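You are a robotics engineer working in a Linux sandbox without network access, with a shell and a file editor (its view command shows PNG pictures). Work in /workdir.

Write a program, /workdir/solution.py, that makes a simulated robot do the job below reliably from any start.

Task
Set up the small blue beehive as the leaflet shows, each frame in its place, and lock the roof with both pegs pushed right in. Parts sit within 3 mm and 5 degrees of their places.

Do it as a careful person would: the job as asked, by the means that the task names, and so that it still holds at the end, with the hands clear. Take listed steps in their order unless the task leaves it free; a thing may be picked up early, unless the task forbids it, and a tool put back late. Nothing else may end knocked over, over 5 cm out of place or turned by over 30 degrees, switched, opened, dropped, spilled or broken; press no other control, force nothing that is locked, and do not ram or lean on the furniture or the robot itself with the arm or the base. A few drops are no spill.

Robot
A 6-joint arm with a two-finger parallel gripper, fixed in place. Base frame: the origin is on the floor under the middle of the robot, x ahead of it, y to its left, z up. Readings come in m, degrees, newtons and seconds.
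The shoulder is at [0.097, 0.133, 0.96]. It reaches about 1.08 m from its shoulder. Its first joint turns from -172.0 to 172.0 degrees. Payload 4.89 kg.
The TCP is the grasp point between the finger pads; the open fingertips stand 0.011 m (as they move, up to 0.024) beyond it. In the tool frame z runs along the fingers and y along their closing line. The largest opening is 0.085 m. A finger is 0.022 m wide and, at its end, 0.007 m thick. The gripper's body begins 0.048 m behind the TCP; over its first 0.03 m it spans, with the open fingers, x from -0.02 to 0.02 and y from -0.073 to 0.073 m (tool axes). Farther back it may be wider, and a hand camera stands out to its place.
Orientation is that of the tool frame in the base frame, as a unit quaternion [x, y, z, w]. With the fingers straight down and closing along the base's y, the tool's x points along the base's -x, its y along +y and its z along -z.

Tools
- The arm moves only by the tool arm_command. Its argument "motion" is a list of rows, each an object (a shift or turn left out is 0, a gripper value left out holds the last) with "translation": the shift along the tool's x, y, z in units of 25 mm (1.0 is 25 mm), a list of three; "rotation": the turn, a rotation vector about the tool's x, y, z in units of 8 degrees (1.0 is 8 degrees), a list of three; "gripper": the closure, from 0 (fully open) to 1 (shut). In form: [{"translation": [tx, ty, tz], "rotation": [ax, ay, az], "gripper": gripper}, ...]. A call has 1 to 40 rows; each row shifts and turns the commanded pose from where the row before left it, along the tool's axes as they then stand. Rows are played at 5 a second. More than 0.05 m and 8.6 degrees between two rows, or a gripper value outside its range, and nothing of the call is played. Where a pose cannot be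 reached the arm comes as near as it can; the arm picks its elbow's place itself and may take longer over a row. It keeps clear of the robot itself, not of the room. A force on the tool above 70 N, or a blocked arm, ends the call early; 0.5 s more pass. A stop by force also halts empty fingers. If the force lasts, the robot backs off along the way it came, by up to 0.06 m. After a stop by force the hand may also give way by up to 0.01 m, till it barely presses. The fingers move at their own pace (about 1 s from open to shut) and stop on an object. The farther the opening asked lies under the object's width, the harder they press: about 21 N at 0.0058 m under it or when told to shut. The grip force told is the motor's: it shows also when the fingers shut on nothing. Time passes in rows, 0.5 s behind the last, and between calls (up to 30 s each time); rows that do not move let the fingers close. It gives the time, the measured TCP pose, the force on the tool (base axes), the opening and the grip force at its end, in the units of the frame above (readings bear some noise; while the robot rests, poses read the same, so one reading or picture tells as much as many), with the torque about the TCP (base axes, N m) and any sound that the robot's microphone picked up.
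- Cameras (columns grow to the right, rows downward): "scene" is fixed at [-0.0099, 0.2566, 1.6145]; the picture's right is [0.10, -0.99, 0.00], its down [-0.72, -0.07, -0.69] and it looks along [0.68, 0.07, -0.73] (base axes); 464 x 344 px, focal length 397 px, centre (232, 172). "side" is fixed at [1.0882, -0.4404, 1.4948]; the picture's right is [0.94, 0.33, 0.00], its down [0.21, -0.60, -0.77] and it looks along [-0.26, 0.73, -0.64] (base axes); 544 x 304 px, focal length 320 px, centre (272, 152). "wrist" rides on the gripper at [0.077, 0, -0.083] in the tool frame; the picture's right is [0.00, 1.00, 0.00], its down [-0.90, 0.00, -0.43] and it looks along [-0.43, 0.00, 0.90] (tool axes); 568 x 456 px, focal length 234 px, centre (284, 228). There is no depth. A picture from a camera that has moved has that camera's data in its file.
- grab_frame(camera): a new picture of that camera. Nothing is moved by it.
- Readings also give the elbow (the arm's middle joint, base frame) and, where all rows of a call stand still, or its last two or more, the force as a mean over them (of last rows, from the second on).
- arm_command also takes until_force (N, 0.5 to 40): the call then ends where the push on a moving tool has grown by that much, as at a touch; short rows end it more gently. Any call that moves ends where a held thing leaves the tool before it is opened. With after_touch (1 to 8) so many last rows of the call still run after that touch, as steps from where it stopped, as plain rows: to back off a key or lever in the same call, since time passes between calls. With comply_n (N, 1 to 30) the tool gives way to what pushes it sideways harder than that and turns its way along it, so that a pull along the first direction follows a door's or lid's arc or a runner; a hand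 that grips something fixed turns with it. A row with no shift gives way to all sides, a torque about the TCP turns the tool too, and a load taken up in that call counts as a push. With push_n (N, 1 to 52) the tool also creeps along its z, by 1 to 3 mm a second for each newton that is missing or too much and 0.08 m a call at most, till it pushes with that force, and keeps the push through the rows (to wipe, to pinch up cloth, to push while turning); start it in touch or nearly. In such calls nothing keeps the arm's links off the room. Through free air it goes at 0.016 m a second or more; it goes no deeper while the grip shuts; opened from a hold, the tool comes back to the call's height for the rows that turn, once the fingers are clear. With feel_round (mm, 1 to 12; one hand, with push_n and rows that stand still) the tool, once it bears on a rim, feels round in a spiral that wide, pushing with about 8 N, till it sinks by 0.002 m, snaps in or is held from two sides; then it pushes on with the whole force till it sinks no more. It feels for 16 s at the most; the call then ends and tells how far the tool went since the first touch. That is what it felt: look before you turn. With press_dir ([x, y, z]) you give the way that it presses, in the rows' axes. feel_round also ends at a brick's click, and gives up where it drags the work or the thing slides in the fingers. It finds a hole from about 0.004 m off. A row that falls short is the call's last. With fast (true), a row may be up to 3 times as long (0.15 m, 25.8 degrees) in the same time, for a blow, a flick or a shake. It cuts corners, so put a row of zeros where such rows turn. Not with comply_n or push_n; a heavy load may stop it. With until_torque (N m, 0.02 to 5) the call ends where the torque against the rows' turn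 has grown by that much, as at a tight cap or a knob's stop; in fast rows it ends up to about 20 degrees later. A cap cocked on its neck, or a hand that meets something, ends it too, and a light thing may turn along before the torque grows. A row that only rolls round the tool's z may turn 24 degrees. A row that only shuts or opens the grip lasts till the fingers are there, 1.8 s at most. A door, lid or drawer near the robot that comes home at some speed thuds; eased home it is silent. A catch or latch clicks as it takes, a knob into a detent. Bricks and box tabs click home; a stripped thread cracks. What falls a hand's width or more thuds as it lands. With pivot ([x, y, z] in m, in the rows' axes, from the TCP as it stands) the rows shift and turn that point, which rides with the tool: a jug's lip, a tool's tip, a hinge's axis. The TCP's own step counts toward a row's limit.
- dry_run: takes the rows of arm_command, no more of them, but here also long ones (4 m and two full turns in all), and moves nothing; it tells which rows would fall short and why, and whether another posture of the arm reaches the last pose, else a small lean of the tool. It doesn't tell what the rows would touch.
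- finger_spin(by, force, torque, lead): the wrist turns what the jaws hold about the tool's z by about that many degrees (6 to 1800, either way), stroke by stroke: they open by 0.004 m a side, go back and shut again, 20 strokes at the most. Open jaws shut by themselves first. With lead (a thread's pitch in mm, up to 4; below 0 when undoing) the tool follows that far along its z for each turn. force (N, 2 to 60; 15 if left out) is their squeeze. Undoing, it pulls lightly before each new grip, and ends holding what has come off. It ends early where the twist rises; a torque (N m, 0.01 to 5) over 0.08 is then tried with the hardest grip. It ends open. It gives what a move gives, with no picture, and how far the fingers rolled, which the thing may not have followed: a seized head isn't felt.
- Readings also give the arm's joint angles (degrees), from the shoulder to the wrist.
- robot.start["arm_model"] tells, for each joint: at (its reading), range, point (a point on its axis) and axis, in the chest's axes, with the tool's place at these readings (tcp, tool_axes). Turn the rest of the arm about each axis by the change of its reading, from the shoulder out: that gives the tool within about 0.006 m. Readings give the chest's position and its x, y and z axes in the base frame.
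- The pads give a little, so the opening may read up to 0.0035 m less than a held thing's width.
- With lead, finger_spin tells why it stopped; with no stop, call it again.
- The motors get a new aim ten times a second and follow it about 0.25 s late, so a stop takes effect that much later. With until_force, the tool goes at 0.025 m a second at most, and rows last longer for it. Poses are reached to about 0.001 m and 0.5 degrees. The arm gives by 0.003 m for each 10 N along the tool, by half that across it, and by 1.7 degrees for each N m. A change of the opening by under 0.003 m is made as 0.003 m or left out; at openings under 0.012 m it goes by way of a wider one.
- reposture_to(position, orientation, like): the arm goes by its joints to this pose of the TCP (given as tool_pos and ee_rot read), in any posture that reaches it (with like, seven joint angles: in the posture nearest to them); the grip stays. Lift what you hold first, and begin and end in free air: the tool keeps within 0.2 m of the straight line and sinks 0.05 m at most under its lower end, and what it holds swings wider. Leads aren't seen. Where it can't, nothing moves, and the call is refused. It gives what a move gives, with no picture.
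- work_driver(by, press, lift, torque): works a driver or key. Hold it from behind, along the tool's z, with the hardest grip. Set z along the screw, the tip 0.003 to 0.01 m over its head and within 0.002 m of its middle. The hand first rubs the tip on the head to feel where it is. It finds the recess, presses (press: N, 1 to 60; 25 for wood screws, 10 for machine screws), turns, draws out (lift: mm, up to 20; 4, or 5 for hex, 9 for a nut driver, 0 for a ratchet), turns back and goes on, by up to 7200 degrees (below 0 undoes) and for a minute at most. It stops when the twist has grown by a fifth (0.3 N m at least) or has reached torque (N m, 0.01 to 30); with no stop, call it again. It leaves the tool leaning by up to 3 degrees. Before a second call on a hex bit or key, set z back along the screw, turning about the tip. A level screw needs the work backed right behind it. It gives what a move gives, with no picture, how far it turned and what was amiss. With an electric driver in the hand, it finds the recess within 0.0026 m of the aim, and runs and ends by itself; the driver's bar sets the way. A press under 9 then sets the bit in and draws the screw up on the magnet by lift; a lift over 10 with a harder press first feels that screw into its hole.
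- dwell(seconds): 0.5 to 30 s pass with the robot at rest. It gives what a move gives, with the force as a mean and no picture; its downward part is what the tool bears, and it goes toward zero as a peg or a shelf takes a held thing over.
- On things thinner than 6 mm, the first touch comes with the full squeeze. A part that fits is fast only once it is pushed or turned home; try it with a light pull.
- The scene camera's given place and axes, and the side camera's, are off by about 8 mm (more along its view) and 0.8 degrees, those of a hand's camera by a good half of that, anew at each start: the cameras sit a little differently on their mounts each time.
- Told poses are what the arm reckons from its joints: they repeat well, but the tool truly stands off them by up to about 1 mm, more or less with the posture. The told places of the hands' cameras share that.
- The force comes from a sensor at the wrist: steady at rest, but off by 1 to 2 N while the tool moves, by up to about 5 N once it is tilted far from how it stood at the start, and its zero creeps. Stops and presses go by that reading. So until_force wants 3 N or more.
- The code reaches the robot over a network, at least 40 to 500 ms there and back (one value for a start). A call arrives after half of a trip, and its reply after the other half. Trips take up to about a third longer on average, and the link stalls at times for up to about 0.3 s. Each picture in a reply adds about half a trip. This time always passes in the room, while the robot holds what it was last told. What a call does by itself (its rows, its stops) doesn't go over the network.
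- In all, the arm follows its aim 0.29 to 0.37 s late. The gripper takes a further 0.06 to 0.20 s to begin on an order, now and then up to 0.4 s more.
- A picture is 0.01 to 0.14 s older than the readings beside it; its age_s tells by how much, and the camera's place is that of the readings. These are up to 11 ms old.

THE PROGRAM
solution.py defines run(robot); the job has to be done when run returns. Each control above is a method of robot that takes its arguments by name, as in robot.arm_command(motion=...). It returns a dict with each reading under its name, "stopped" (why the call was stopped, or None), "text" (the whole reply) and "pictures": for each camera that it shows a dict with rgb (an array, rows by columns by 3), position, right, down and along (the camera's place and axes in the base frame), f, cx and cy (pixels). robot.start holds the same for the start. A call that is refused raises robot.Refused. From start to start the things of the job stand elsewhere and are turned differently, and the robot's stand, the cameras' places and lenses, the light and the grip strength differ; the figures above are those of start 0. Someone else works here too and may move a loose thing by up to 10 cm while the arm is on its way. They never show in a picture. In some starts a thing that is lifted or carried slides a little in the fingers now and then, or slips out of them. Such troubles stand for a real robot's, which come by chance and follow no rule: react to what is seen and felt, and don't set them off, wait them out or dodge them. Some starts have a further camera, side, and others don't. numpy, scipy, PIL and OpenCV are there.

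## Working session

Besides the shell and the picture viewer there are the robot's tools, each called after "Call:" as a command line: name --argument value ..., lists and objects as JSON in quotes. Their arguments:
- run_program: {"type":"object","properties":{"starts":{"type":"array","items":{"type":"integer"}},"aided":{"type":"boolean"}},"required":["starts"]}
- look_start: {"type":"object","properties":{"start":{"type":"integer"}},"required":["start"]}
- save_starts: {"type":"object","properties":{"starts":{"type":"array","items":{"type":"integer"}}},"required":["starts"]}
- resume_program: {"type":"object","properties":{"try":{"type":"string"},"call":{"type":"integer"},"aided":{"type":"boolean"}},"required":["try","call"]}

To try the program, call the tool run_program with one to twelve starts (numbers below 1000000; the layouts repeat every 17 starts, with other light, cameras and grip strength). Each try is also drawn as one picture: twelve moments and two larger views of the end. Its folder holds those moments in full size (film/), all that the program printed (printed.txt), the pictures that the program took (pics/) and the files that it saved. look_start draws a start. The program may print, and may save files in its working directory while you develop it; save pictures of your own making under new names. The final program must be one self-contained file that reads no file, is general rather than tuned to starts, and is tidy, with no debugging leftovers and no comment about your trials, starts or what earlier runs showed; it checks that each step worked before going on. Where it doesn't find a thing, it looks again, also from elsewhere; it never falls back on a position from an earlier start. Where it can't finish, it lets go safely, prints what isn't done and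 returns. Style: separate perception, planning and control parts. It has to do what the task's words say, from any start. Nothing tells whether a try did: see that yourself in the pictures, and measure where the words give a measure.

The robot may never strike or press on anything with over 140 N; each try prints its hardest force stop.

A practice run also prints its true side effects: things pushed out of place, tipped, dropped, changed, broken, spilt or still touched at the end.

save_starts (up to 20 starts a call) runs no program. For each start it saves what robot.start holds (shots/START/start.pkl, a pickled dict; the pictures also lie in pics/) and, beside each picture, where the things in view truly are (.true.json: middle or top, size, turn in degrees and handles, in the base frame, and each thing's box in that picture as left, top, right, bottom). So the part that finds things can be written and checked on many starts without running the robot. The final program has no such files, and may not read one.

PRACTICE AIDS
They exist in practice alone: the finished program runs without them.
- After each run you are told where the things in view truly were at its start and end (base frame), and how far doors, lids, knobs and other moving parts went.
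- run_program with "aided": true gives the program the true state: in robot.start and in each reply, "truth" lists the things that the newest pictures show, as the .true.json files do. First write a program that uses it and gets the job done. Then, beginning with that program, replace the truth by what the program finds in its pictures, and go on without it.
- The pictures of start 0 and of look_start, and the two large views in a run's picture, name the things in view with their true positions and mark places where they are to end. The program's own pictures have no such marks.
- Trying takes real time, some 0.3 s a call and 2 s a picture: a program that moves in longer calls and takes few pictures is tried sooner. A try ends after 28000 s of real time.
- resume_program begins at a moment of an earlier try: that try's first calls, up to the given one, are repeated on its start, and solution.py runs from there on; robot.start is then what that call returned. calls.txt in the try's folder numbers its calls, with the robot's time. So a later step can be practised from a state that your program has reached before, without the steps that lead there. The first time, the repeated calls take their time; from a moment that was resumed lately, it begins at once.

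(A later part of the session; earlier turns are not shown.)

```bash
cd /workdir && cat src/a_geometry.py src/b_shapes.py
```

```text
"""Sets up the small beehive as its leaflet shows and locks the roof with two pegs.

Parts of the program:
  geometry    poses and convex solids
  shapes      the measures of the kit's parts and of the hand
  perception  finds the parts in pictures and fits their shapes to the edges seen
  planning    reach, clearance, and the choice of grips and viewpoints
  control     arm and gripper moves, each checked against the readings
  job         the leaflet's steps, in their order

Lengths are in metres, angles in degrees, and poses are 4 x 4 matrices.
"""
import collections
import contextlib
import copy
import functools
import itertools

import cv2
import numpy as np
from scipy.optimize import least_squares
from scipy.spatial import ConvexHull, cKDTree
from scipy.spatial.transform import Rotation

# ======================================================================================
# Geometry
# ======================================================================================

MM = 0.001
X, Y, Z = np.eye(3)


def unit(v):
    v = np.asarray(v, float)
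    return v / np.maximum(np.linalg.norm(v, axis=-1, keepdims=True), 1e-12)


def pose(position=(0, 0, 0), rotation=None):
    out = np.eye(4)
    out[:3, 3] = position
    if rotation is not None:
        out[:3, :3] = rotation
    return out


def shift(x=0.0, y=0.0, z=0.0):
    return pose((x, y, z))


def turn(axis, degrees):
    return pose(rotation=Rotation.from_rotvec(np.radians(degrees) * np.asarray(axis, float)).as_matrix())


def flat_pose(x, y, z, yaw):
    return shift(x, y, z) @ turn(Z, yaw)


def inverse(t):
    return pose(-t[:3, :3].T @ t[:3, 3], t[:3, :3].T)


def apply(t, points):
    return np.asarray(points, float) @ t[:3, :3].T + t[:3, 3]


def twist(six):
    """The pose for a shift (m) and a rotation vector (radians)."""
    return pose(six[:3], Rotation.from_rotvec(six[3:]).as_matrix())


def untwist(t):
    return np.concatenate([t[:3, 3], Rotation.from_matrix(t[:3, :3]).as_rotvec()])


def yaw_of(t):
    return np.degrees(np.arctan2(t[1, 0], t[0, 0]))


def gap(a, b):
    """Distance and angle between two poses."""
    d = untwist(inverse(a) @ b)
    return np.linalg.norm(d[:3]), np.degrees(np.linalg.norm(d[3:]))


def blend(a, b, share):
    """The pose a share of the way from a to b, by a straight shift and an even turn."""
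    spin = Rotation.from_matrix(a[:3, :3].T @ b[:3, :3]).as_rotvec()
    return pose(a[:3, 3] + share * (b[:3, 3] - a[:3, 3]),
                a[:3, :3] @ Rotation.from_rotvec(share * spin).as_matrix())


def tool_pose(reply):
    return pose(reply["tool_pos"], Rotation.from_quat(reply["ee_rot"]).as_matrix())


def camera_pose(picture):
    u, _, vt = np.linalg.svd(np.column_stack([picture["right"], picture["down"], picture["along"]]))
    return pose(picture["position"], u @ vt)


class Solid:
    """A convex body, kept as its corners and as the planes that bound it."""

    def __init__(self, corners):
        self.corners = np.asarray(corners, float)
        hull = ConvexHull(self.corners)
        self.planes = hull.equations[np.unique(np.round(hull.equations, 6), axis=0, return_index=True)[1]]
        self.triangles = self.corners[hull.simplices]
        self.low, self.middle, self.high = self.corners.min(0), self.corners.mean(0), self.corners.max(0)
        self.radius = np.linalg.norm(self.corners - self.middle, axis=1).max()

    def hides(self, eye, points, margin):
        """Which of the points lie behind the solid, grown by the margin, as seen from the eye."""
        start = self.planes[:, :3] @ eye + self.planes[:, 3] - margin
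        rate = (points - eye) @ self.planes[:, :3].T
        rate[np.abs(rate) < 1e-12] = 1e-12
        cross = -start / rate
        enter = np.where(rate < 0, cross, 0.0).max(1)
        leave = np.where(rate > 0, cross, 1.0).min(1)
        return np.maximum(enter, 0.0) < np.minimum(leave, 1.0)

    def distance(self, points):
        """A lower bound of each point's distance from the solid; below zero inside it."""
        planes = (self.planes[:, :3] @ points.T + self.planes[:, 3:]).max(0)
        beyond = np.maximum(np.maximum(self.low - points, points - self.high), 0)
        return np.where(planes > 0, np.maximum(planes, np.sqrt(np.einsum("ij,ij->i", beyond, beyond))), planes)

    def surface(self, spacing):
        """The corners, and points all over the faces about this far apart."""
        points = [self.corners]
        for a, b, c in self.triangles:
            count = int(np.ceil(2 * np.linalg.norm([a - b, b - c, c - a], axis=1).max() / spacing))
            i, j = np.triu_indices(count + 1)
            points.append(a + np.outer(i / count, b - a) + np.outer(1 - j / count, c - a))
        points = np.vstack(points)
        cells = np.unique(np.floor(points / spacing).astype(int), axis=0, return_index=True)[1]
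        return points[np.union1d(cells, np.arange(len(self.corners)))]


def box(xs, ys, zs):
    """A solid box from its limits in millimetres."""
    return Solid(MM * np.array(list(itertools.product(xs, ys, zs)), float))


def rectangle(x, y, z, middle=0.0):
    return np.array([(middle - x, -y, z), (middle + x, -y, z), (middle + x, y, z), (middle - x, y, z)], float)


class Shape:
    """A rigid part as the camera meets it: points along its edges and the solids that hide things.

    All measures are given in millimetres, in the part's own frame.
    """

    CONVEX, THIN, CONCAVE, SMOOTH, FINE = range(5)
    SHARP = (CONVEX, THIN)

    def __init__(self, spacing):
        self.spacing = spacing
        self.solids = []
        self.rows = []
        self.tags = []
        self.straight = np.zeros((0, 2, 3))

    def edge(self, a, b, normal, other, kind=CONVEX, tag=""):
        """A straight edge between the faces with these two outward normals."""
        a, b = np.array(a, float), np.array(b, float)
        length = np.linalg.norm(b - a)
        count = max(1, int(round(length / self.spacing)))
        for share in (np.arange(count) + 0.5) / count:
            self.rows.append([*(MM * (a + share * (b - a))), *unit(b - a), *unit(normal), *unit(other),
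                              kind, len(self.tags)])
        self.tags.append(tag)
        if kind in self.SHARP and length > 10:
            self.straight = np.vstack([self.straight, [[MM * a, MM * b]]])

    def outline(self, corners, normal, tag="", kind=CONVEX):
        """The closed outline of a mark or a hole on a face. A fine one shows only from well in front of the face."""
        for a, b in zip(corners, np.roll(corners, -1, 0)):
            self.edge(a, b, normal, normal, kind, tag)

    def ring(self, centre, axis, radius, solid_side=False, tag=""):
        """A round edge on the face that the axis stands on."""
        axis = np.array(axis, float)
        u = unit(np.cross(axis, X if abs(axis[0]) < 0.9 else Y))
        v = np.cross(axis, u)
        count = max(24, int(2 * np.pi * radius / self.spacing))
        for angle in np.arange(count) * 2 * np.pi / count:
            out = np.cos(angle) * u + np.sin(angle) * v
            self.rows.append([*(MM * (np.array(centre) + radius * out)), *np.cross(axis, out), *axis,
                              *(out if solid_side else axis), self.CONVEX, len(self.tags)])
        self.tags.append(tag)

    def block(self, xs, ys, zs, skip=(), tag="", inset=0.0):
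        """A box with its edges, but for those of the faces named in skip, such as "-z".

        The inset is the radius of rounded edges; they are then taken at the middle of the rounding.
        """
        limits = np.array([xs, ys, zs], float)
        self.solids.append(box(*(limits + 0.3 * inset * np.array([1, -1]))))
        for along in range(3):
            i, j = (along + 1) % 3, (along + 2) % 3
            for si, sj in itertools.product((0, 1), repeat=2):
                if "-+"[si] + "xyz"[i] in skip or "-+"[sj] + "xyz"[j] in skip:
                    continue
                ni, nj = np.eye(3)[i] * (2 * si - 1), np.eye(3)[j] * (2 * sj - 1)
                ends = np.zeros((2, 3))
                ends[:, along] = limits[along] + inset * np.array([1, -1])
                ends[:, i], ends[:, j] = limits[i, si], limits[j, sj]
                self.edge(*(ends - 0.3 * inset * (ni + nj)), ni, nj, tag=tag)

    def plate(self, x, y, zs, tag=""):
        """A thin, flat box. Where a narrow side is barely seen, it is the farther edge of that side that shows."""
        self.solids.append(box((-x, x), (-y, y), zs))
        for z, face in zip(zs, (-Z, Z)):
            corners = rectangle(x, y, z)
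            for a, b in zip(corners, np.roll(corners, -1, 0)):
                self.edge(a, b, face, np.cross(b - a, Z), self.THIN, tag)

    def rod(self, a, b, radius, ends, tag=""):
        """A cylinder from a to b with its contours; ends gives the radius of each end's round edge, if it shows."""
        a, b = np.array(a, float), np.array(b, float)
        axis = unit(b - a)
        u = unit(np.cross(axis, X if abs(axis[0]) < 0.9 else Y))
        v = np.cross(axis, u)

        def out(angle):
            return np.cos(angle) * u + np.sin(angle) * v

        step = 2 * np.pi / 36
        for angle in np.arange(36) * step:
            self.edge(a + radius * out(angle), b + radius * out(angle),
                      out(angle - step / 2), out(angle + step / 2), self.SMOOTH, tag)
        for end, sign, end_radius in zip((a, b), (-1, 1), ends):
            if end_radius:
                self.ring(end, sign * axis, end_radius, True, tag)
        self.solids.append(Solid([MM * (end + radius * out(angle)) for end in (a, b)
                                  for angle in np.arange(12) * np.pi / 6]))

    def finish(self):
        table = np.array(self.rows).reshape(-1, 14)
        self.points, self.tangents, self.normals, self.others = np.split(table[:, :12], 4, axis=1)
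        self.kinds, self.edges = table[:, 12].astype(int), table[:, 13].astype(int)
        self.point_tags = np.array(self.tags)[self.edges]
        self.corners = np.vstack([solid.corners for solid in self.solids])
        self.middle = (self.corners.min(0) + self.corners.max(0)) / 2
        self.top = np.array([*self.middle[:2], self.corners[:, 2].max()])
        self.radius = np.linalg.norm(self.corners - self.middle, axis=1).max()
        return self

    def picked(self, chosen):
        """The same part with only the chosen ones of its edge points."""
        part = Shape(self.spacing)
        part.solids, part.tags, part.rows = self.solids, self.tags, list(itertools.compress(self.rows, chosen))
        return part.finish()

    def only(self, *tags):
        """The same part with only the edges that bear these tags."""
        return self.picked(np.isin(self.point_tags, tags))

    def surface(self):
        return np.vstack([solid.surface(2.5 * self.spacing * MM) for solid in self.solids])

    def facing(self, eye):
        """Which edge points are turned towards an eye given in the part's frame."""
        sight = unit(eye - self.points)
        one = np.einsum("ij,ij->i", sight, self.normals)
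        two = np.einsum("ij,ij->i", sight, self.others)
        return np.choose(self.kinds, [np.maximum(one, two) > 0.05, (one > 0) != ((two > 0) & (two < 0.35)),
                                      np.minimum(one, two) > 0.05, one * two <= 0, one > 0.45])


def hidden(eye, points, bodies, margin=-0.25 * MM):
    """Which points are hidden from the eye by any of the bodies, each a list of solids with a pose."""
    out = np.zeros(len(points), bool)
    if len(points) == 0:
        return out
    for solids, at in bodies:
        back = inverse(at)
        local_eye, local = apply(back, eye), apply(back, points)
        rays = unit(local - local_eye)
        for solid in solids:
            to_middle = solid.middle - local_eye
            near = ~out & (to_middle @ to_middle - (rays @ to_middle) ** 2 < (solid.radius + abs(margin)) ** 2)
            if near.any():
                out[near] = solid.hides(local_eye, local[near], margin)
    return out


def room_at(points, bodies, enough=10 * MM):
    """How far each point is from the nearest of the bodies, but at most `enough`; below zero inside one."""
    room = np.full(len(points), enough)
    for solids, at in bodies:
        local = apply(inverse(at), points)
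        for solid in solids:
            near = ((local > solid.low - enough) & (local < solid.high + enough)).all(1)
            room[near] = np.minimum(room[near], solid.distance(local[near]))
    return room


def apart(shape, one, other):
    """How far a part moves at most between two poses."""
    return np.linalg.norm(apply(one, shape.corners) - apply(other, shape.corners), axis=1).max()
# ======================================================================================
# Shapes
# ======================================================================================

def hive_shape():
    """Origin under the middle of the rim; x to the right and y to the back, as seen from the entrance."""
    shape = Shape(3)
    for side in (-1, 1):
        shape.solids += [box((side * 90, side * 102), (-67, 67), (12, 116)),
                         box((-102, 102), (side * 61, side * 67), (12, 116)),
                         box((-102, 102), (side * 55, side * 67), (12, 98))]
        shape.edge((-102, side * 67, 116), (102, side * 67, 116), Z, side * Y, tag="rim")
        shape.edge((side * 102, -67, 116), (side * 102, 67, 116), Z, side * X, tag="rim")
        shape.edge((-90, side * 61, 116), (90, side * 61, 116), Z, -side * Y, tag="inside")
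        shape.edge((side * 90, -61, 116), (side * 90, 61, 116), Z, -side * X, tag="inside")
        shape.edge((-82, side * 55, 98), (82, side * 55, 98), Z, -side * Y, tag="inside")
        for end in (-1, 1):
            shape.edge((side * 102, end * 67, 12), (side * 102, end * 67, 116), side * X, end * Y, tag="corner")
            for x in (12, 24, 48, 60):
                shape.edge((side * x, end * 55, 98), (side * x, end * 55, 103), -end * Y, -end * Y, tag="inside")
        shape.edge((side * 33, -67, 12), (side * 102, -67, 12), -Y, Z, Shape.CONCAVE, "foot")
        shape.ring((side * 54, -67, 86), -Y, 4.5, tag="hole")
        shape.solids += [box((side * 25.3, side * 32), (-80, -67), (12, 40)),
                         box((side * 19, side * 32), (-80, -77), (12, 40))]
        shape.edge((side * 32, -80, 12), (side * 32, -80, 39.5), -Y, side * X, tag="guide")
        shape.edge((side * 19, -80, 12), (side * 19, -80, 39.5), -Y, -side * X, tag="guide")
        shape.edge((side * 32, -80, 40), (side * 32, -67, 40), Z, side * X, tag="guide")
        shape.edge((side * 19, -80, 12), (side * 32, -80, 12), -Y, Z, Shape.CONCAVE, "guide")
        shape.block(sorted((side * 102, side * 118)), (-50, 50), (56, 68), skip=("+-"[side > 0] + "x",), tag="wood")
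    shape.block((-102, 102), (-100, 67), (0, 12), skip=("+y", "-z"), tag="wood")
    return shape.finish()


def frame_shape(kind):
    """Origin in the middle of the top; y along the top bar."""
    shape = Shape(3)
    if kind == "feeder":
        shape.block((-11, 11), (-60, 60), (-12, 0), skip=("-z",), tag="bar")
        shape.block((-11, 11), (-48, 48), (-85, -12), skip=("+z",), tag="body")
        shape.outline(rectangle(8, 45, -1), Z, "mark")
    else:
        shape.block((-11, 11), (-60, 60), (-12, 0), tag="bar")
        shape.block((-9, 9), (-48, 48), (-85, -12), skip=("+z",), tag="body")
    if kind == "honey":
        shape.outline(rectangle(7, 35, 0), Z, "mark")
    return shape.finish()


def rack_shape():
    """The rack that the frames come in. Origin under its middle; x along the row of frames."""
    shape = Shape(4)
    for side in (-1, 1):
        shape.block((-115, 115), sorted((side * 55, side * 67)), (0, 85), skip=("-z",))
        shape.solids.append(box((-75, 75), (side * 55, side * 67), (85, 90)))
    return shape.finish()


def board_shape():
    """The board that the kit is laid out on. Origin in the middle of its top."""
    shape = Shape(8)
    shape.block((-420, 420), (-165, 165), (-12, 0), skip=("-z",))
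    return shape.finish()


def gate_shape():
    shape = Shape(2)
    shape.block((-24, 24), (-4, 4), (0, 52), tag="plate")
    for side, x in itertools.product((-1, 1), (-11, 0, 11)):
        corners = np.array([(x + dx, 4 * side, z) for dx, z in ((-3, 2), (3, 2), (3, 10), (-3, 10))])
        shape.outline(corners, side * Y, "hole", Shape.FINE)
    return shape.finish()


def holder_shape():
    """The stand that the gate comes in, in the gate's frame. It also has a socket for the queen cage."""
    shape = Shape(3)
    shape.block((-29, 71), (-26, 26), (0, 22), skip=("-z", "+x"))
    shape.solids = [box((-29, 71), (-26, -4.5), (0, 22)), box((-29, 71), (4.5, 26), (0, 22)),
                    box((-29, -25), (-26, 26), (0, 22)), box((25, 71), (-26, 26), (0, 22))]
    shape.block((71, 106), (-26, 26), (0, 40), skip=("-z",))
    shape.outline(rectangle(6, 16.2, 40, 89), Z, "socket")
    return shape.finish()


def crown_shape():
    shape = Shape(2.5)
    shape.plate(102, 67, (5, 11), "board")
    shape.outline(rectangle(6, 16, 11, -18), Z, "slot")
    shape.ring((72, 0, 11), Z, 10.5, tag="hole")
    shape.rod((23, 0, 17.5), (23, 0, 28.5), 10, (9.7, 9.7), "knob")
    shape.solids += [box((17, 29), (-6, 6), (11, 18)), box((-89, 89), (-60, 60), (0, 5))]
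    return shape.finish()


def cork_shape():
    shape = Shape(2)
    shape.rod((0, 0, 9), (0, 0, 23), 14, (13.8, 13), "head")
    shape.rod((0, 0, 0), (0, 0, 9), 9.3, (8.5, None), "stub")
    return shape.finish()


def cork_section():
    """The outline that the cork shows from above when it lies on its side."""
    shape = Shape(2)
    shape.solids = cork_shape().solids
    shape.outline(np.array([(x * side, 0, z) for side in (1, -1)
                            for x, z in ((8.5, 0), (9.3, 9), (14, 9), (14, 23))[::side]]), Y)
    return shape.finish()


def cage_shape():
    shape = Shape(2)
    shape.block((-8, 8), (-18, 18), (40, 54), tag="head", inset=0.8)
    shape.block((-5, 5), (-15, 15), (0, 40), skip=("+z",), tag="body")
    return shape.finish()


def peg_shape():
    """Origin on the axis, where the pin leaves the head; y along the pin."""
    shape = Shape(1.5)
    shape.block((-8, 8), (-24, 0), (-8, 8), tag="head", inset=1.5)
    shape.rod((0, 0, 0), (0, 18, 0), 3.7, (None, None), "pin")
    shape.ring((0, 21, 0), Y, 2, True, "pin")
    shape.solids.append(box((-2, 2), (18, 21), (-2, 2)))
    return shape.finish()


def roof_shape():
    shape = Shape(4)
    shape.block((-110, 110), (-75, 75), (0, 78), skip=("+z",), tag="wall")
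    shape.solids.append(Solid(MM * np.array([(x, y, z) for x in (-114, 114)
                                             for y, z in ((-81, 78), (81, 78), (0, 100))])))
    for side in (-1, 1):
        slope = (0, side * 22, 81)
        shape.edge((-114, side * 81, 78), (114, side * 81, 78), slope, -Z, tag="top")
        for end in (-1, 1):
            shape.edge((end * 114, side * 81, 78), (end * 114, 0, 100), slope, end * X, tag="top")
        shape.ring((side * 54, -75, 11), -Y, 4.5, tag="front")
    shape.ring((0, -75, 50), -Y, 18, tag="front")
    shape.block((-50, 50), (-8, 8), (98, 118), tag="handle", inset=1.5)
    return shape.finish()


WIDEST = 0.085
GRIPPER_BODY = box((-38, 38), (-43, 43), (-130, -78))
HAND_CAMERA = box((60, 92), (-46, 46), (-112, -76))
CAMERA_BRACKET = box((30, 60), (-15, 15), (-125, -95))


def fingertip(opening):
    """How far the fingertips stand beyond the TCP."""
    return -0.0329 + np.sqrt(0.0571 ** 2 - (opening / 2 - 0.006) ** 2)


@functools.cache
def hand_solids(millimetres):
    """The gripper at an opening, in the tool frame: pad, bracket and two links for each finger, then the palm."""
    half, tip = millimetres / 2, fingertip(millimetres * MM) / MM
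    profiles = [
        (11, [(half, tip), (half + 7, tip), (half, tip - 38), (half + 7, tip - 38)]),
        (7.5, [(half + 7, tip - 5), (half + 14, tip - 7), (half + 7, tip - 45), (half + 15, tip - 45)]),
        (20, [(half + 2, tip - 46), (half + 7, tip - 41), (half + 14, tip - 45), (5, -80), (20, -84)]),
        (14, [(half + 7, tip - 45), (half + 25, tip - 44), (half + 31, tip - 52), (20, -88), (56 + 0.4 * half, -88)])]
    fingers = [Solid(MM * np.array([(sign * x, side * y, z) for y, z in profile for sign in (-1, 1)]))
               for side in (-1, 1) for x, profile in profiles]
    return fingers + [box((-30, 30), (-22, 22), (-90, -62))]
```

```bash
cd /workdir && cat src/d1_find.py src/d2_fallen.py
```

```text
# ======================================================================================
# Perception: finding parts
# ======================================================================================

def ramp(values, low, high):
    return np.clip((values - low) / (high - low), 0, 1)


class Colours:
    """How much each pixel of a picture looks like each of the kit's colours, from 0 to 1."""

    def __init__(self, rgb, valid):
        red, green, blue = np.moveaxis(rgb.astype(np.float32), -1, 0)
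        total = red + green + blue + 30
        self.valid = valid
        self.redder, self.yellower = 100 * (red - green) / total, 100 * (green - blue) / total
        self.light = total / (np.percentile(total[valid], 65) if valid.any() else 1.0)

    def like(self, colour):
        redder, yellower, light = self.redder, self.yellower, self.light
        return self.valid * {
            "blue": lambda: ramp(redder + yellower, 0, -5),
            "red": lambda: ramp(redder - yellower, 10, 18) * ramp(redder, 20, 27),
            "green": lambda: ramp(redder, 0, -5) * ramp(yellower, 3, 8),
            "yellow": lambda: ramp(yellower - redder, 1, 6) * ramp(yellower, 11, 15) * ramp(redder, -2, 3),
            "pink": lambda: ramp(redder, 4, 8) * ramp(yellower, 4, 1.5) * ramp(light, 0.5, 0.8),
            "grey": lambda: ramp(np.hypot(redder, yellower), 7, 4) * ramp(light, 0.4, 0.6),
            "wood": lambda: ramp(redder, 2, 5) * ramp(redder, 24, 18) * ramp(yellower, 3, 6) * ramp(light, 0.6, 0.85),
            "brown": lambda: ramp(redder, 2, 6) * ramp(redder, 28, 22) * ramp(light, 0.95, 0.7),
            "dark": lambda: ramp(light, 0.8, 0.5)}[colour]()


class Chart:
    """A level rectangle of the room, drawn from the views as seen from straight above."""

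    def __init__(self, views, frame, size, cell):
        self.frame, self.cell = frame, cell
        self.counts = np.rint(np.asarray(size) / cell).astype(int)
        xs, ys = (cell * (np.arange(count) - count / 2) for count in self.counts)
        points = apply(frame, np.dstack([*np.meshgrid(xs, ys), np.zeros(self.counts[::-1])]))
        self.cover = np.zeros(self.counts[::-1], np.float32)
        rgb = np.zeros((*self.cover.shape, 3), np.float32)
        field = np.zeros(self.cover.shape, np.complex64)
        for view in views:
            pixels = view.project(points)[0].astype(np.float32)
            steep = (view.eye[2] - frame[2, 3]) / np.linalg.norm(points - view.eye, axis=2)
            weight = (cv2.remap(view.open_sight, pixels, None, cv2.INTER_NEAREST) * np.maximum(steep, 0) ** 3
                      * (steep > 0.45)).astype(np.float32)
            if weight.any():
                left, top, width, height = cv2.boundingRect((weight > 0).astype(np.uint8))
                part = np.s_[top:top + height, left:left + width]
                signal, seen = (cv2.remap(image, pixels[part], None, cv2.INTER_LINEAR, borderMode=cv2.BORDER_REPLICATE)
                                for image in (view.signal, view.rgb))
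                field[part] += weight[part] * edge_field(signal)
                rgb[part] += weight[part][..., None] * seen
                self.cover += weight
        self.colours = Colours(rgb / np.maximum(self.cover, 1e-3)[..., None], self.cover > 0)
        self.layers = edge_layers(field / np.maximum(self.cover, 1e-3), 1)

    def total(self, images, offsets):
        """The mean of the images, each moved back by its offset in the chart's plane."""
        cells = np.rint(offsets[:, :2] / self.cell).astype(int)
        rows, columns = self.cover.shape
        total = np.zeros((rows, columns), np.uint16)
        for image, (x, y) in zip(images, cells):
            if abs(x) < columns and abs(y) < rows:
                total[max(-y, 0):rows - max(y, 0), max(-x, 0):columns - max(x, 0)] += \
                    image[max(y, 0):rows + min(y, 0), max(x, 0):columns + min(x, 0)]
        return total * np.float32(1 / 255 / len(cells))

    def matches(self, face, count):
        """The best places for a part's top face in the chart, each as a score and a pose of the part."""
        likeness = {colour: (255 * self.colours.like(colour)).astype(np.uint8) for colour in face.colours}
        step = min(12.0, np.degrees(2.5 * self.cell / face.radius))
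        yaws = np.linspace(0, face.period, int(face.period / step) + 1, endpoint=False)
        best, best_yaw = np.zeros_like(self.cover), np.zeros_like(self.cover)
        for yaw in yaws:
            turned = turn(Z, yaw)
            score = np.sqrt(np.multiply(*(
                self.total([self.layers[k] for k in layer_of(apply(turned, normals))], apply(turned, points))
                for points, normals in face.sides)))
            for colour, points in face.colours.items():
                score *= 0.15 + 0.85 * self.total([likeness[colour]] * len(points), apply(turned, points))
            best_yaw[score > best] = yaw
            np.maximum(best, score, out=best)
        found = []
        for _ in range(count):
            row, column = np.unravel_index(best.argmax(), best.shape)
            place = self.cell * (np.array([column, row]) - self.counts / 2)
            found.append((float(best[row, column]),
                          self.frame @ flat_pose(*place, 0, best_yaw[row, column]) @ face.to_part))
            cv2.circle(best, (int(column), int(row)), int(14 * MM / self.cell), 0, -1)
        return found


class Face:
    """The top face by which a resting part is found: points on its outline, and points that have known colours.

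    `rest` is the part's pose over the ground, `centre` the middle of the face (mm, in the part's frame), and the
    outline repeats after a turn by `period`. Edges along and across count apart, so that stripes do not match.
    """

    def __init__(self, shape, rest, centre, period, tags=None, **colours):
        middle = apply(rest, MM * np.array(centre, float))
        self.height, self.period = middle[2], period
        self.to_part = pose(-middle) @ rest
        self.colours = {colour: MM * np.array([(x, y, 0) for x, y in spots]) for colour, spots in colours.items()}
        points = apply(self.to_part, shape.points)
        normals = np.cross(shape.tangents @ rest[:3, :3].T, Z)
        on_face = ((np.abs(points[:, 2]) < 4 * MM) & (np.linalg.norm(normals, axis=1) > 0.95)
                   & np.isin(shape.kinds, Shape.SHARP) & np.isin(shape.point_tags, tags or shape.tags))
        self.radius = np.linalg.norm(points[on_face], axis=1).max()
        self.sides = []
        for across in (False, True):
            chosen = np.flatnonzero(on_face & ((np.abs(normals[:, 0]) > np.abs(normals[:, 1])) == across))
            chosen = chosen[np.linspace(0, len(chosen) - 1, min(len(chosen), 20)).astype(int)]
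            self.sides.append((points[chosen] * (1, 1, 0), normals[chosen]))


def resting(shape, rotation):
    """The pose of a part that lies on the ground, turned this way."""
    return shift(z=-apply(rotation, shape.corners)[:, 2].min()) @ rotation


def lattice(xs, ys):
    return list(itertools.product(xs, ys))


HIVE, BOARD, RACK, HOLDER = hive_shape(), board_shape(), rack_shape(), holder_shape()
SHAPES = {"roof": roof_shape(), "crown board": crown_shape(), "feeder": frame_shape("feeder"),
          "honey frame": frame_shape("honey"), "wax frame": frame_shape("wax"), "gate": gate_shape(),
          "queen cage": cage_shape(), "cork": cork_shape(), "peg": peg_shape()}
COUNTS = dict.fromkeys(SHAPES, 1) | {"honey frame": 2, "wax frame": 2, "peg": 2}
BODY_COLOURS = {"feeder": "green", "gate": "yellow", "queen cage": "pink", "roof": "grey", "peg": "brown"}


def top_faces(kind):
    """The faces that a part of this kind shows from above as it stands or lies."""
    shape, upright, racked = SHAPES[kind], np.eye(4), shift(z=97 * MM)
    face = functools.partial(Face, shape)
    if kind == "roof":
        return [face(upright, (0, 0, 118), 180, ["handle"], brown=lattice((-40, -20, 0, 20, 40), (0,)),
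                     grey=lattice((-60, 0, 60), (-35, 35)))]
    if kind == "crown board":
        return [face(upright, (0, 0, 11), 360, dark=[(-18, -9), (-18, 9), (69, 0), (75, 0)])]
    if kind == "feeder":
        return [face(racked, (0, 0, 0), 180, green=lattice((-9, 9), (-50, 0, 50)))]
    if kind == "honey frame":
        return [face(racked, (0, 0, 0), 180, red=lattice((-3, 3), (-28, 0, 28)))]
    if kind == "wax frame":
        return [face(racked, (0, 0, 0), 180, wood=lattice((-4, 4), (-52, -25, 0, 25, 52)))]
    if kind == "gate":
        return [face(upright, (0, 0, 52), 180, yellow=lattice((-18, -6, 6, 18), (0,)))]
    if kind == "queen cage":
        return [face(upright, (0, 0, 54), 180, pink=lattice((-4, 4), (-12, 0, 12))),
                face(resting(shape, turn(Y, 86)), (-5, 0, 27), 180, pink=lattice((-23, 0, 23), (-12, 12)))]
    if kind == "cork":
        return [face(upright, (0, 0, 23), 1, ["head"], wood=lattice((-6, 6), (-6, 6)))]
    return [face(shift(z=8 * MM), (0, -12, 8), 180, ["head"], brown=lattice((-4, 4), (-8, 0, 8)))]


def tumbled_faces(kind):
    """Further faces of the small parts, whose edges are too short or round to find them by once they have tumbled."""
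    shape = SHAPES[kind]
    if kind == "cork":
        upside_down, on_side = resting(shape, turn(X, 180)), resting(shape, turn(X, 90))
        return [Face(shape, upside_down, (0, 0, 0), 1, ["stub"], wood=lattice((-4, 4), (-4, 4))),
                Face(cork_section(), on_side, (0, 0, 14), 360, wood=lattice((-5, 0, 5), (-5, 0, 8)))]
    if kind == "peg":
        return [Face(shape, resting(shape, turn(X, 90)), (0, 0, 0), 90, ["head"], brown=lattice((-6, 6), (-6, 6)))]
    return []


def nearest_views(views, point, count):
    """The views that show a point best."""
    showing = [view for view in views if view.sees(point[None])[0]]
    return sorted(showing, key=lambda view: np.linalg.norm(view.eye - point))[:count]


def overlaps(shape, at, bodies, depth=1.5 * MM):
    """Whether a part at this pose would stand inside one of the bodies."""
    cores = [solid.middle for solid in shape.solids]
    return (np.mean(room_at(apply(at, shape.surface), bodies) < -depth) > 0.03
            or room_at(apply(at, cores), bodies).min() < -depth - 1.5 * MM)


def borne(point, bodies):
    """Whether something lies right under a point."""
    return room_at([point - 3 * MM * Z], bodies)[0] < 0


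def find(shape, faces, views, area, size, levels, bodies, count):
    """Poses of up to `count` parts that rest on one of the levels of an area with one of these faces up."""
    matches = []
    for face, level in itertools.product(faces, levels):
        chart = Chart(views, area @ shift(z=level + face.height), size, 1.5 * MM)
        for score, at in chart.matches(face, count + 6):
            top = at @ inverse(face.to_part)
            if score > 0.26 and borne(top[:3, 3] - face.height * Z, bodies) and not overlaps(shape, at, bodies):
                matches.append((score, top, face))
    fits = []
    for score, top, face in sorted(matches, key=lambda match: -match[0])[:count + 6]:
        near = nearest_views(views, top[:3, 3], 4)
        if not near:
            continue
        for angle in (0, 180) if face.period == 180 else (0,):
            found = settle(shape, near, top @ turn(Z, angle) @ face.to_part, 3, 6, bodies=bodies, tries=1)
            if found.good(max(0.45, 0.85 - score), 50) and stands_out(shape, near, found.at, bodies):
                fits.append((score + found.support * found.count / (found.count + 30), found.at))
    poses = []
    for _, at in sorted(fits, key=lambda pair: -pair[0]):
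        if len(poses) < count and not overlaps(shape, at, bodies + [(shape.solids, other) for other in poses]):
            poses.append(at)
    return poses
# ======================================================================================
# Perception: parts that have fallen and may lie in any way
# ======================================================================================

ANYHOW = freedom(10, 10)
QUARTER_TURNS = [pose(rotation=matrix) for matrix in Rotation.create_group("O").as_matrix()]


def along_edges(ends, count):
    """Evenly spread points on each of many straight edges, given by their ends."""
    shares = ((np.arange(count) + 0.5) / count)[:, None]
    return ends[:, None, 0] * (1 - shares) + ends[:, None, 1] * shares


def off_edges(points, ends):
    """How far each of the points is from each of the straight edges."""
    runs = ends[:, 1] - ends[:, 0]
    offsets = points[:, None] - ends[:, 0]
    shares = np.clip(np.sum(offsets * runs, -1) / np.sum(runs * runs, -1), 0, 1)
    return np.linalg.norm(offsets - shares[..., None] * runs, axis=-1)


def picture_edges(view, colour):
    """The straight edges in a picture that border on a colour, each as the rays through its two ends."""
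    detector, found = cv2.createLineSegmentDetector(), [np.zeros((0, 1, 4))]
    grey, red_green, yellow_blue = np.moveaxis(view.signal, 2, 0)
    for image in (90 * np.log1p(grey / 16), 128 + 200 * red_green / (grey + 30), 60 + 150 * yellow_blue / (grey + 30)):
        lines = detector.detect(np.clip(image, 0, 255).astype(np.uint8))[0]
        found += [] if lines is None else [lines]
    ends = np.vstack(found).reshape(-1, 2, 2)
    wanted = view.open_sight
    if colour:
        wanted = cv2.dilate(cv2.blur(view.colours.like(colour).astype(np.float32), (3, 3)), np.ones((5, 5), np.uint8))
    keep = (np.linalg.norm(ends[:, 0] - ends[:, 1], axis=1) > 8) & (sample(wanted, along_edges(ends, 5)).mean(1) > 0.35)
    return view.rays(ends[keep])


def edge_evidence(view, ends):
    """How clearly a view shows each of these edges in space, from 0 to 1."""
    pixels, inside = view.project(along_edges(ends, 7))
    runs = pixels[:, -1] - pixels[:, 0]
    columns, rows = np.moveaxis(np.rint(pixels).astype(int) * inside[..., None], 2, 0)
    return (view.edge_map(0)[layer_of(runs[:, ::-1] * (-1, 1))[:, None], rows, columns] * inside).mean(1) / 255


def crossings(view, rays, other, other_rays):
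    """Where in space the edges of one view would be if they were edges of another view: their numbers and ends."""
    normals = unit(np.cross(other_rays[:, 0], other_rays[:, 1]))
    depths = (normals @ (other.eye - view.eye))[:, None] / (np.einsum("iek,jk->ije", rays, normals) + 1e-12)
    steep = np.abs(unit(np.cross(rays[:, 0], rays[:, 1])) @ normals.T) < 0.985
    i, j = np.nonzero(steep & ((depths > 0.06) & (depths < 0.6)).all(2))
    ends = view.eye + depths[i, j][..., None] * rays[i]
    runs = other_rays[j, 1] - other_rays[j, 0]
    one, two = (np.sort(np.einsum("iek,ik->ie", sight, runs)) for sight in (unit(ends - other.eye), other_rays[j]))
    shared = np.minimum(one[:, 1], two[:, 1]) - np.maximum(one[:, 0], two[:, 0])
    keep = shared > 0.45 * np.maximum(one[:, 1] - one[:, 0], two[:, 1] - two[:, 0])
    return i[keep], ends[keep]


def space_edges(views, colour, middle, reach, bodies):
    """Straight edges in space round a point that belong to none of the known bodies, the clearest first."""
    rays, found = [picture_edges(view, colour) for view in views], []
    for view, own in zip(views, rays):
        others = [(other, theirs) for other, theirs in zip(views, rays) if other is not view]
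        numbers, ends = map(np.concatenate, zip(*(crossings(view, own, *other) for other in others)))
        scores = sum(np.square(edge_evidence(other, ends)) for other, _ in others)
        free = room_at(along_edges(ends, 3).reshape(-1, 3), bodies).reshape(-1, 3)
        known = np.abs(free).max(1) < 2 * MM
        scores *= np.where(known, 1.5, free.min(1) > -2 * MM)
        order = np.argsort(-scores)
        best = order[np.unique(numbers[order], return_index=True)[1]]
        best = best[(scores[best] > 0.5) & ~known[best] & (np.linalg.norm(ends[best, 0] - middle, axis=1) < reach)]
        found += zip(scores[best] * np.linalg.norm(ends[best, 0] - ends[best, 1], axis=1) ** 0.3, ends[best])
    edges = np.zeros((0, 2, 3))
    for _, ends in sorted(found, key=lambda pair: -pair[0]):
        if len(edges) < 200 and (off_edges(ends, edges).max(0) > 2.5 * MM).all():
            edges = np.vstack([edges, [ends]])
    return edges


def corner_frames(edges, slack):
    """For each two edges that are square to each other, in both orders: the frame that they span and their ends in it.

    Its x runs along the first edge, its y along the second, and its z leads from the one to the other.
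    """
    runs = unit(edges[:, 1] - edges[:, 0])
    i, j = np.nonzero(np.abs(runs @ runs.T) < slack)
    z = unit(np.cross(runs[i], runs[j]))
    axes = np.stack([runs[i], np.cross(z, runs[i]), z], -1)
    first, second = ((edges[k] - edges[i, :1]) @ axes for k in (i, j))
    across = second[:, :, 0].mean(1)[:, None]
    frames = np.tile(np.eye(4), (len(i), 1, 1))
    frames[:, :3, :3], frames[:, :3, 3] = axes, edges[i, 0] + across * runs[i]
    return frames, np.column_stack([first[:, :, 0] - across, second[:, :, 1], second[:, :, 2].mean(1)]), i < j


def corner_poses(shape, edges):
    """All poses that lay two of the shape's straight edges on two of these edges in space."""
    own_frames, own_ends, _ = corner_frames(np.vstack([shape.straight, shape.straight[:, ::-1]]), 0.01)
    to_part = np.linalg.inv(own_frames)
    frames, ends, once = corner_frames(edges, 0.13)
    poses = [np.zeros((0, 4, 4))]
    for frame, seen in zip(frames[once], ends[once]):
        over = ((own_ends - seen) * (1, -1, 1, -1, 0)).max(1)
        poses.append(frame @ to_part[(over < 4 * MM) & (np.abs(own_ends[:, 4] - seen[4]) < 2 * MM)])
    return np.vstack(poses)


def rough_scores(shape, views, poses):
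    """How well each of very many poses matches the edges in the views, without regard to what hides what."""
    index = np.flatnonzero(np.isin(shape.kinds, Shape.SHARP))
    index = index[np.linspace(0, len(index) - 1, 90).astype(int)]
    points, tangents = shape.points[index].T, shape.tangents[index].T
    scores = np.zeros(len(poses))
    for view, first in itertools.product(views, range(0, len(poses), 2000)):
        moved = inverse(view.camera) @ poses[first:first + 2000]
        axes = moved[:, :3, :3]
        local, runs = axes @ points + moved[:, :3, 3:], axes @ tangents
        facing = np.minimum(*(np.sum(local * (axes @ side[index].T), 1) for side in (shape.normals, shape.others))) < 0
        flat = local[:, :2] / np.maximum(local[:, 2:], 1e-3)
        runs = runs[:, :2] - flat * runs[:, 2:]
        layers = layer_of(np.column_stack([-runs[:, 1].ravel(), runs[:, 0].ravel()])).reshape(facing.shape)
        columns, rows = (np.clip(np.rint(view.centre[k] + view.focal * flat[:, k]), 0, size - 1).astype(int)
                         for k, size in enumerate((view.width, view.height)))
        scores[first:first + 2000] += np.sum(facing * (view.edge_map(1)[layers, rows, columns] / 255 - 0.2), 1)
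    return scores


def guess_poses(kind, views, middle, reach, bodies, count=14):
    """Rough poses of a part that lies anyhow round a point, from the straight edges that the views agree on."""
    shape = SHAPES[kind]
    poses = corner_poses(shape, space_edges(views, BODY_COLOURS.get(kind), middle, reach, bodies))
    marks = np.vstack([solid.middle + 0.8 * (solid.corners[:8] - solid.middle) for solid in shape.solids])
    points = np.einsum("kij,nj->kni", poses[:, :3, :3], marks) + poses[:, None, :3, 3]
    free = room_at(points.reshape(-1, 3), bodies).reshape(points.shape[:2]).min(1) > -3 * MM
    poses, points = poses[free], np.sort(points[free], 1)
    scores, best = rough_scores(shape, views, poses), []
    while len(best) < count and np.isfinite(scores).any():
        best.append(poses[scores.argmax()])
        scores[np.linalg.norm(points - points[scores.argmax()], axis=2).max(1) < 5 * MM] = -np.inf
    return best


def likeliest(shape, views, guesses, bodies):
    """The best fit of a part that lies anyhow: from these guesses, or turned so that it fills the same room."""
    def best_of(poses):
        fits = [fit(shape, views, at, ANYHOW, (5, 4, 3, 2, 1.5, 1.5), bodies) for at in poses]
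        return max((found for found in fits if not overlaps(shape, found.at, bodies, 3 * MM)),
                   key=lambda found: found.evidence, default=Fit(np.eye(4)))

    found, size = best_of(guesses), np.ptp(shape.corners, axis=0)
    alike = [pose(shape.middle) @ turned @ pose(-shape.middle) for turned in QUARTER_TURNS
             if np.abs(np.abs(turned[:3, :3] @ size) - size).max() < 6 * MM]
    other = best_of([found.at @ turned for turned in alike]) if found.count else found
    return other if other.evidence > found.evidence + 5 else found


def frame_kind(views, at, bodies):
    """Tells the feeder and the two kinds of frame apart, by the colour of the body and by the red mark on top."""
    def lead(colour, xs, ys, zs):
        points = apply(at, MM * np.array(list(itertools.product(xs, ys, zs))))
        return sum(np.sum(view.values_at(view.colours.like(colour), points, bodies) - 0.3) for view in views)

    bodies = [(SHAPES["wax frame"].solids, at), *bodies]
    comb = (-9.5, 9.5), (-20, 0, 20), (-35, -45, -55)
    if lead("green", *comb) + lead("green", (-9, 9), span(54, 9), (0.5,)) > 0:
        return "feeder"
    return "honey frame" if lead("red", (-3, 3), span(28, 7), (0.5,)) > lead("yellow", *comb) else "wax frame"
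```

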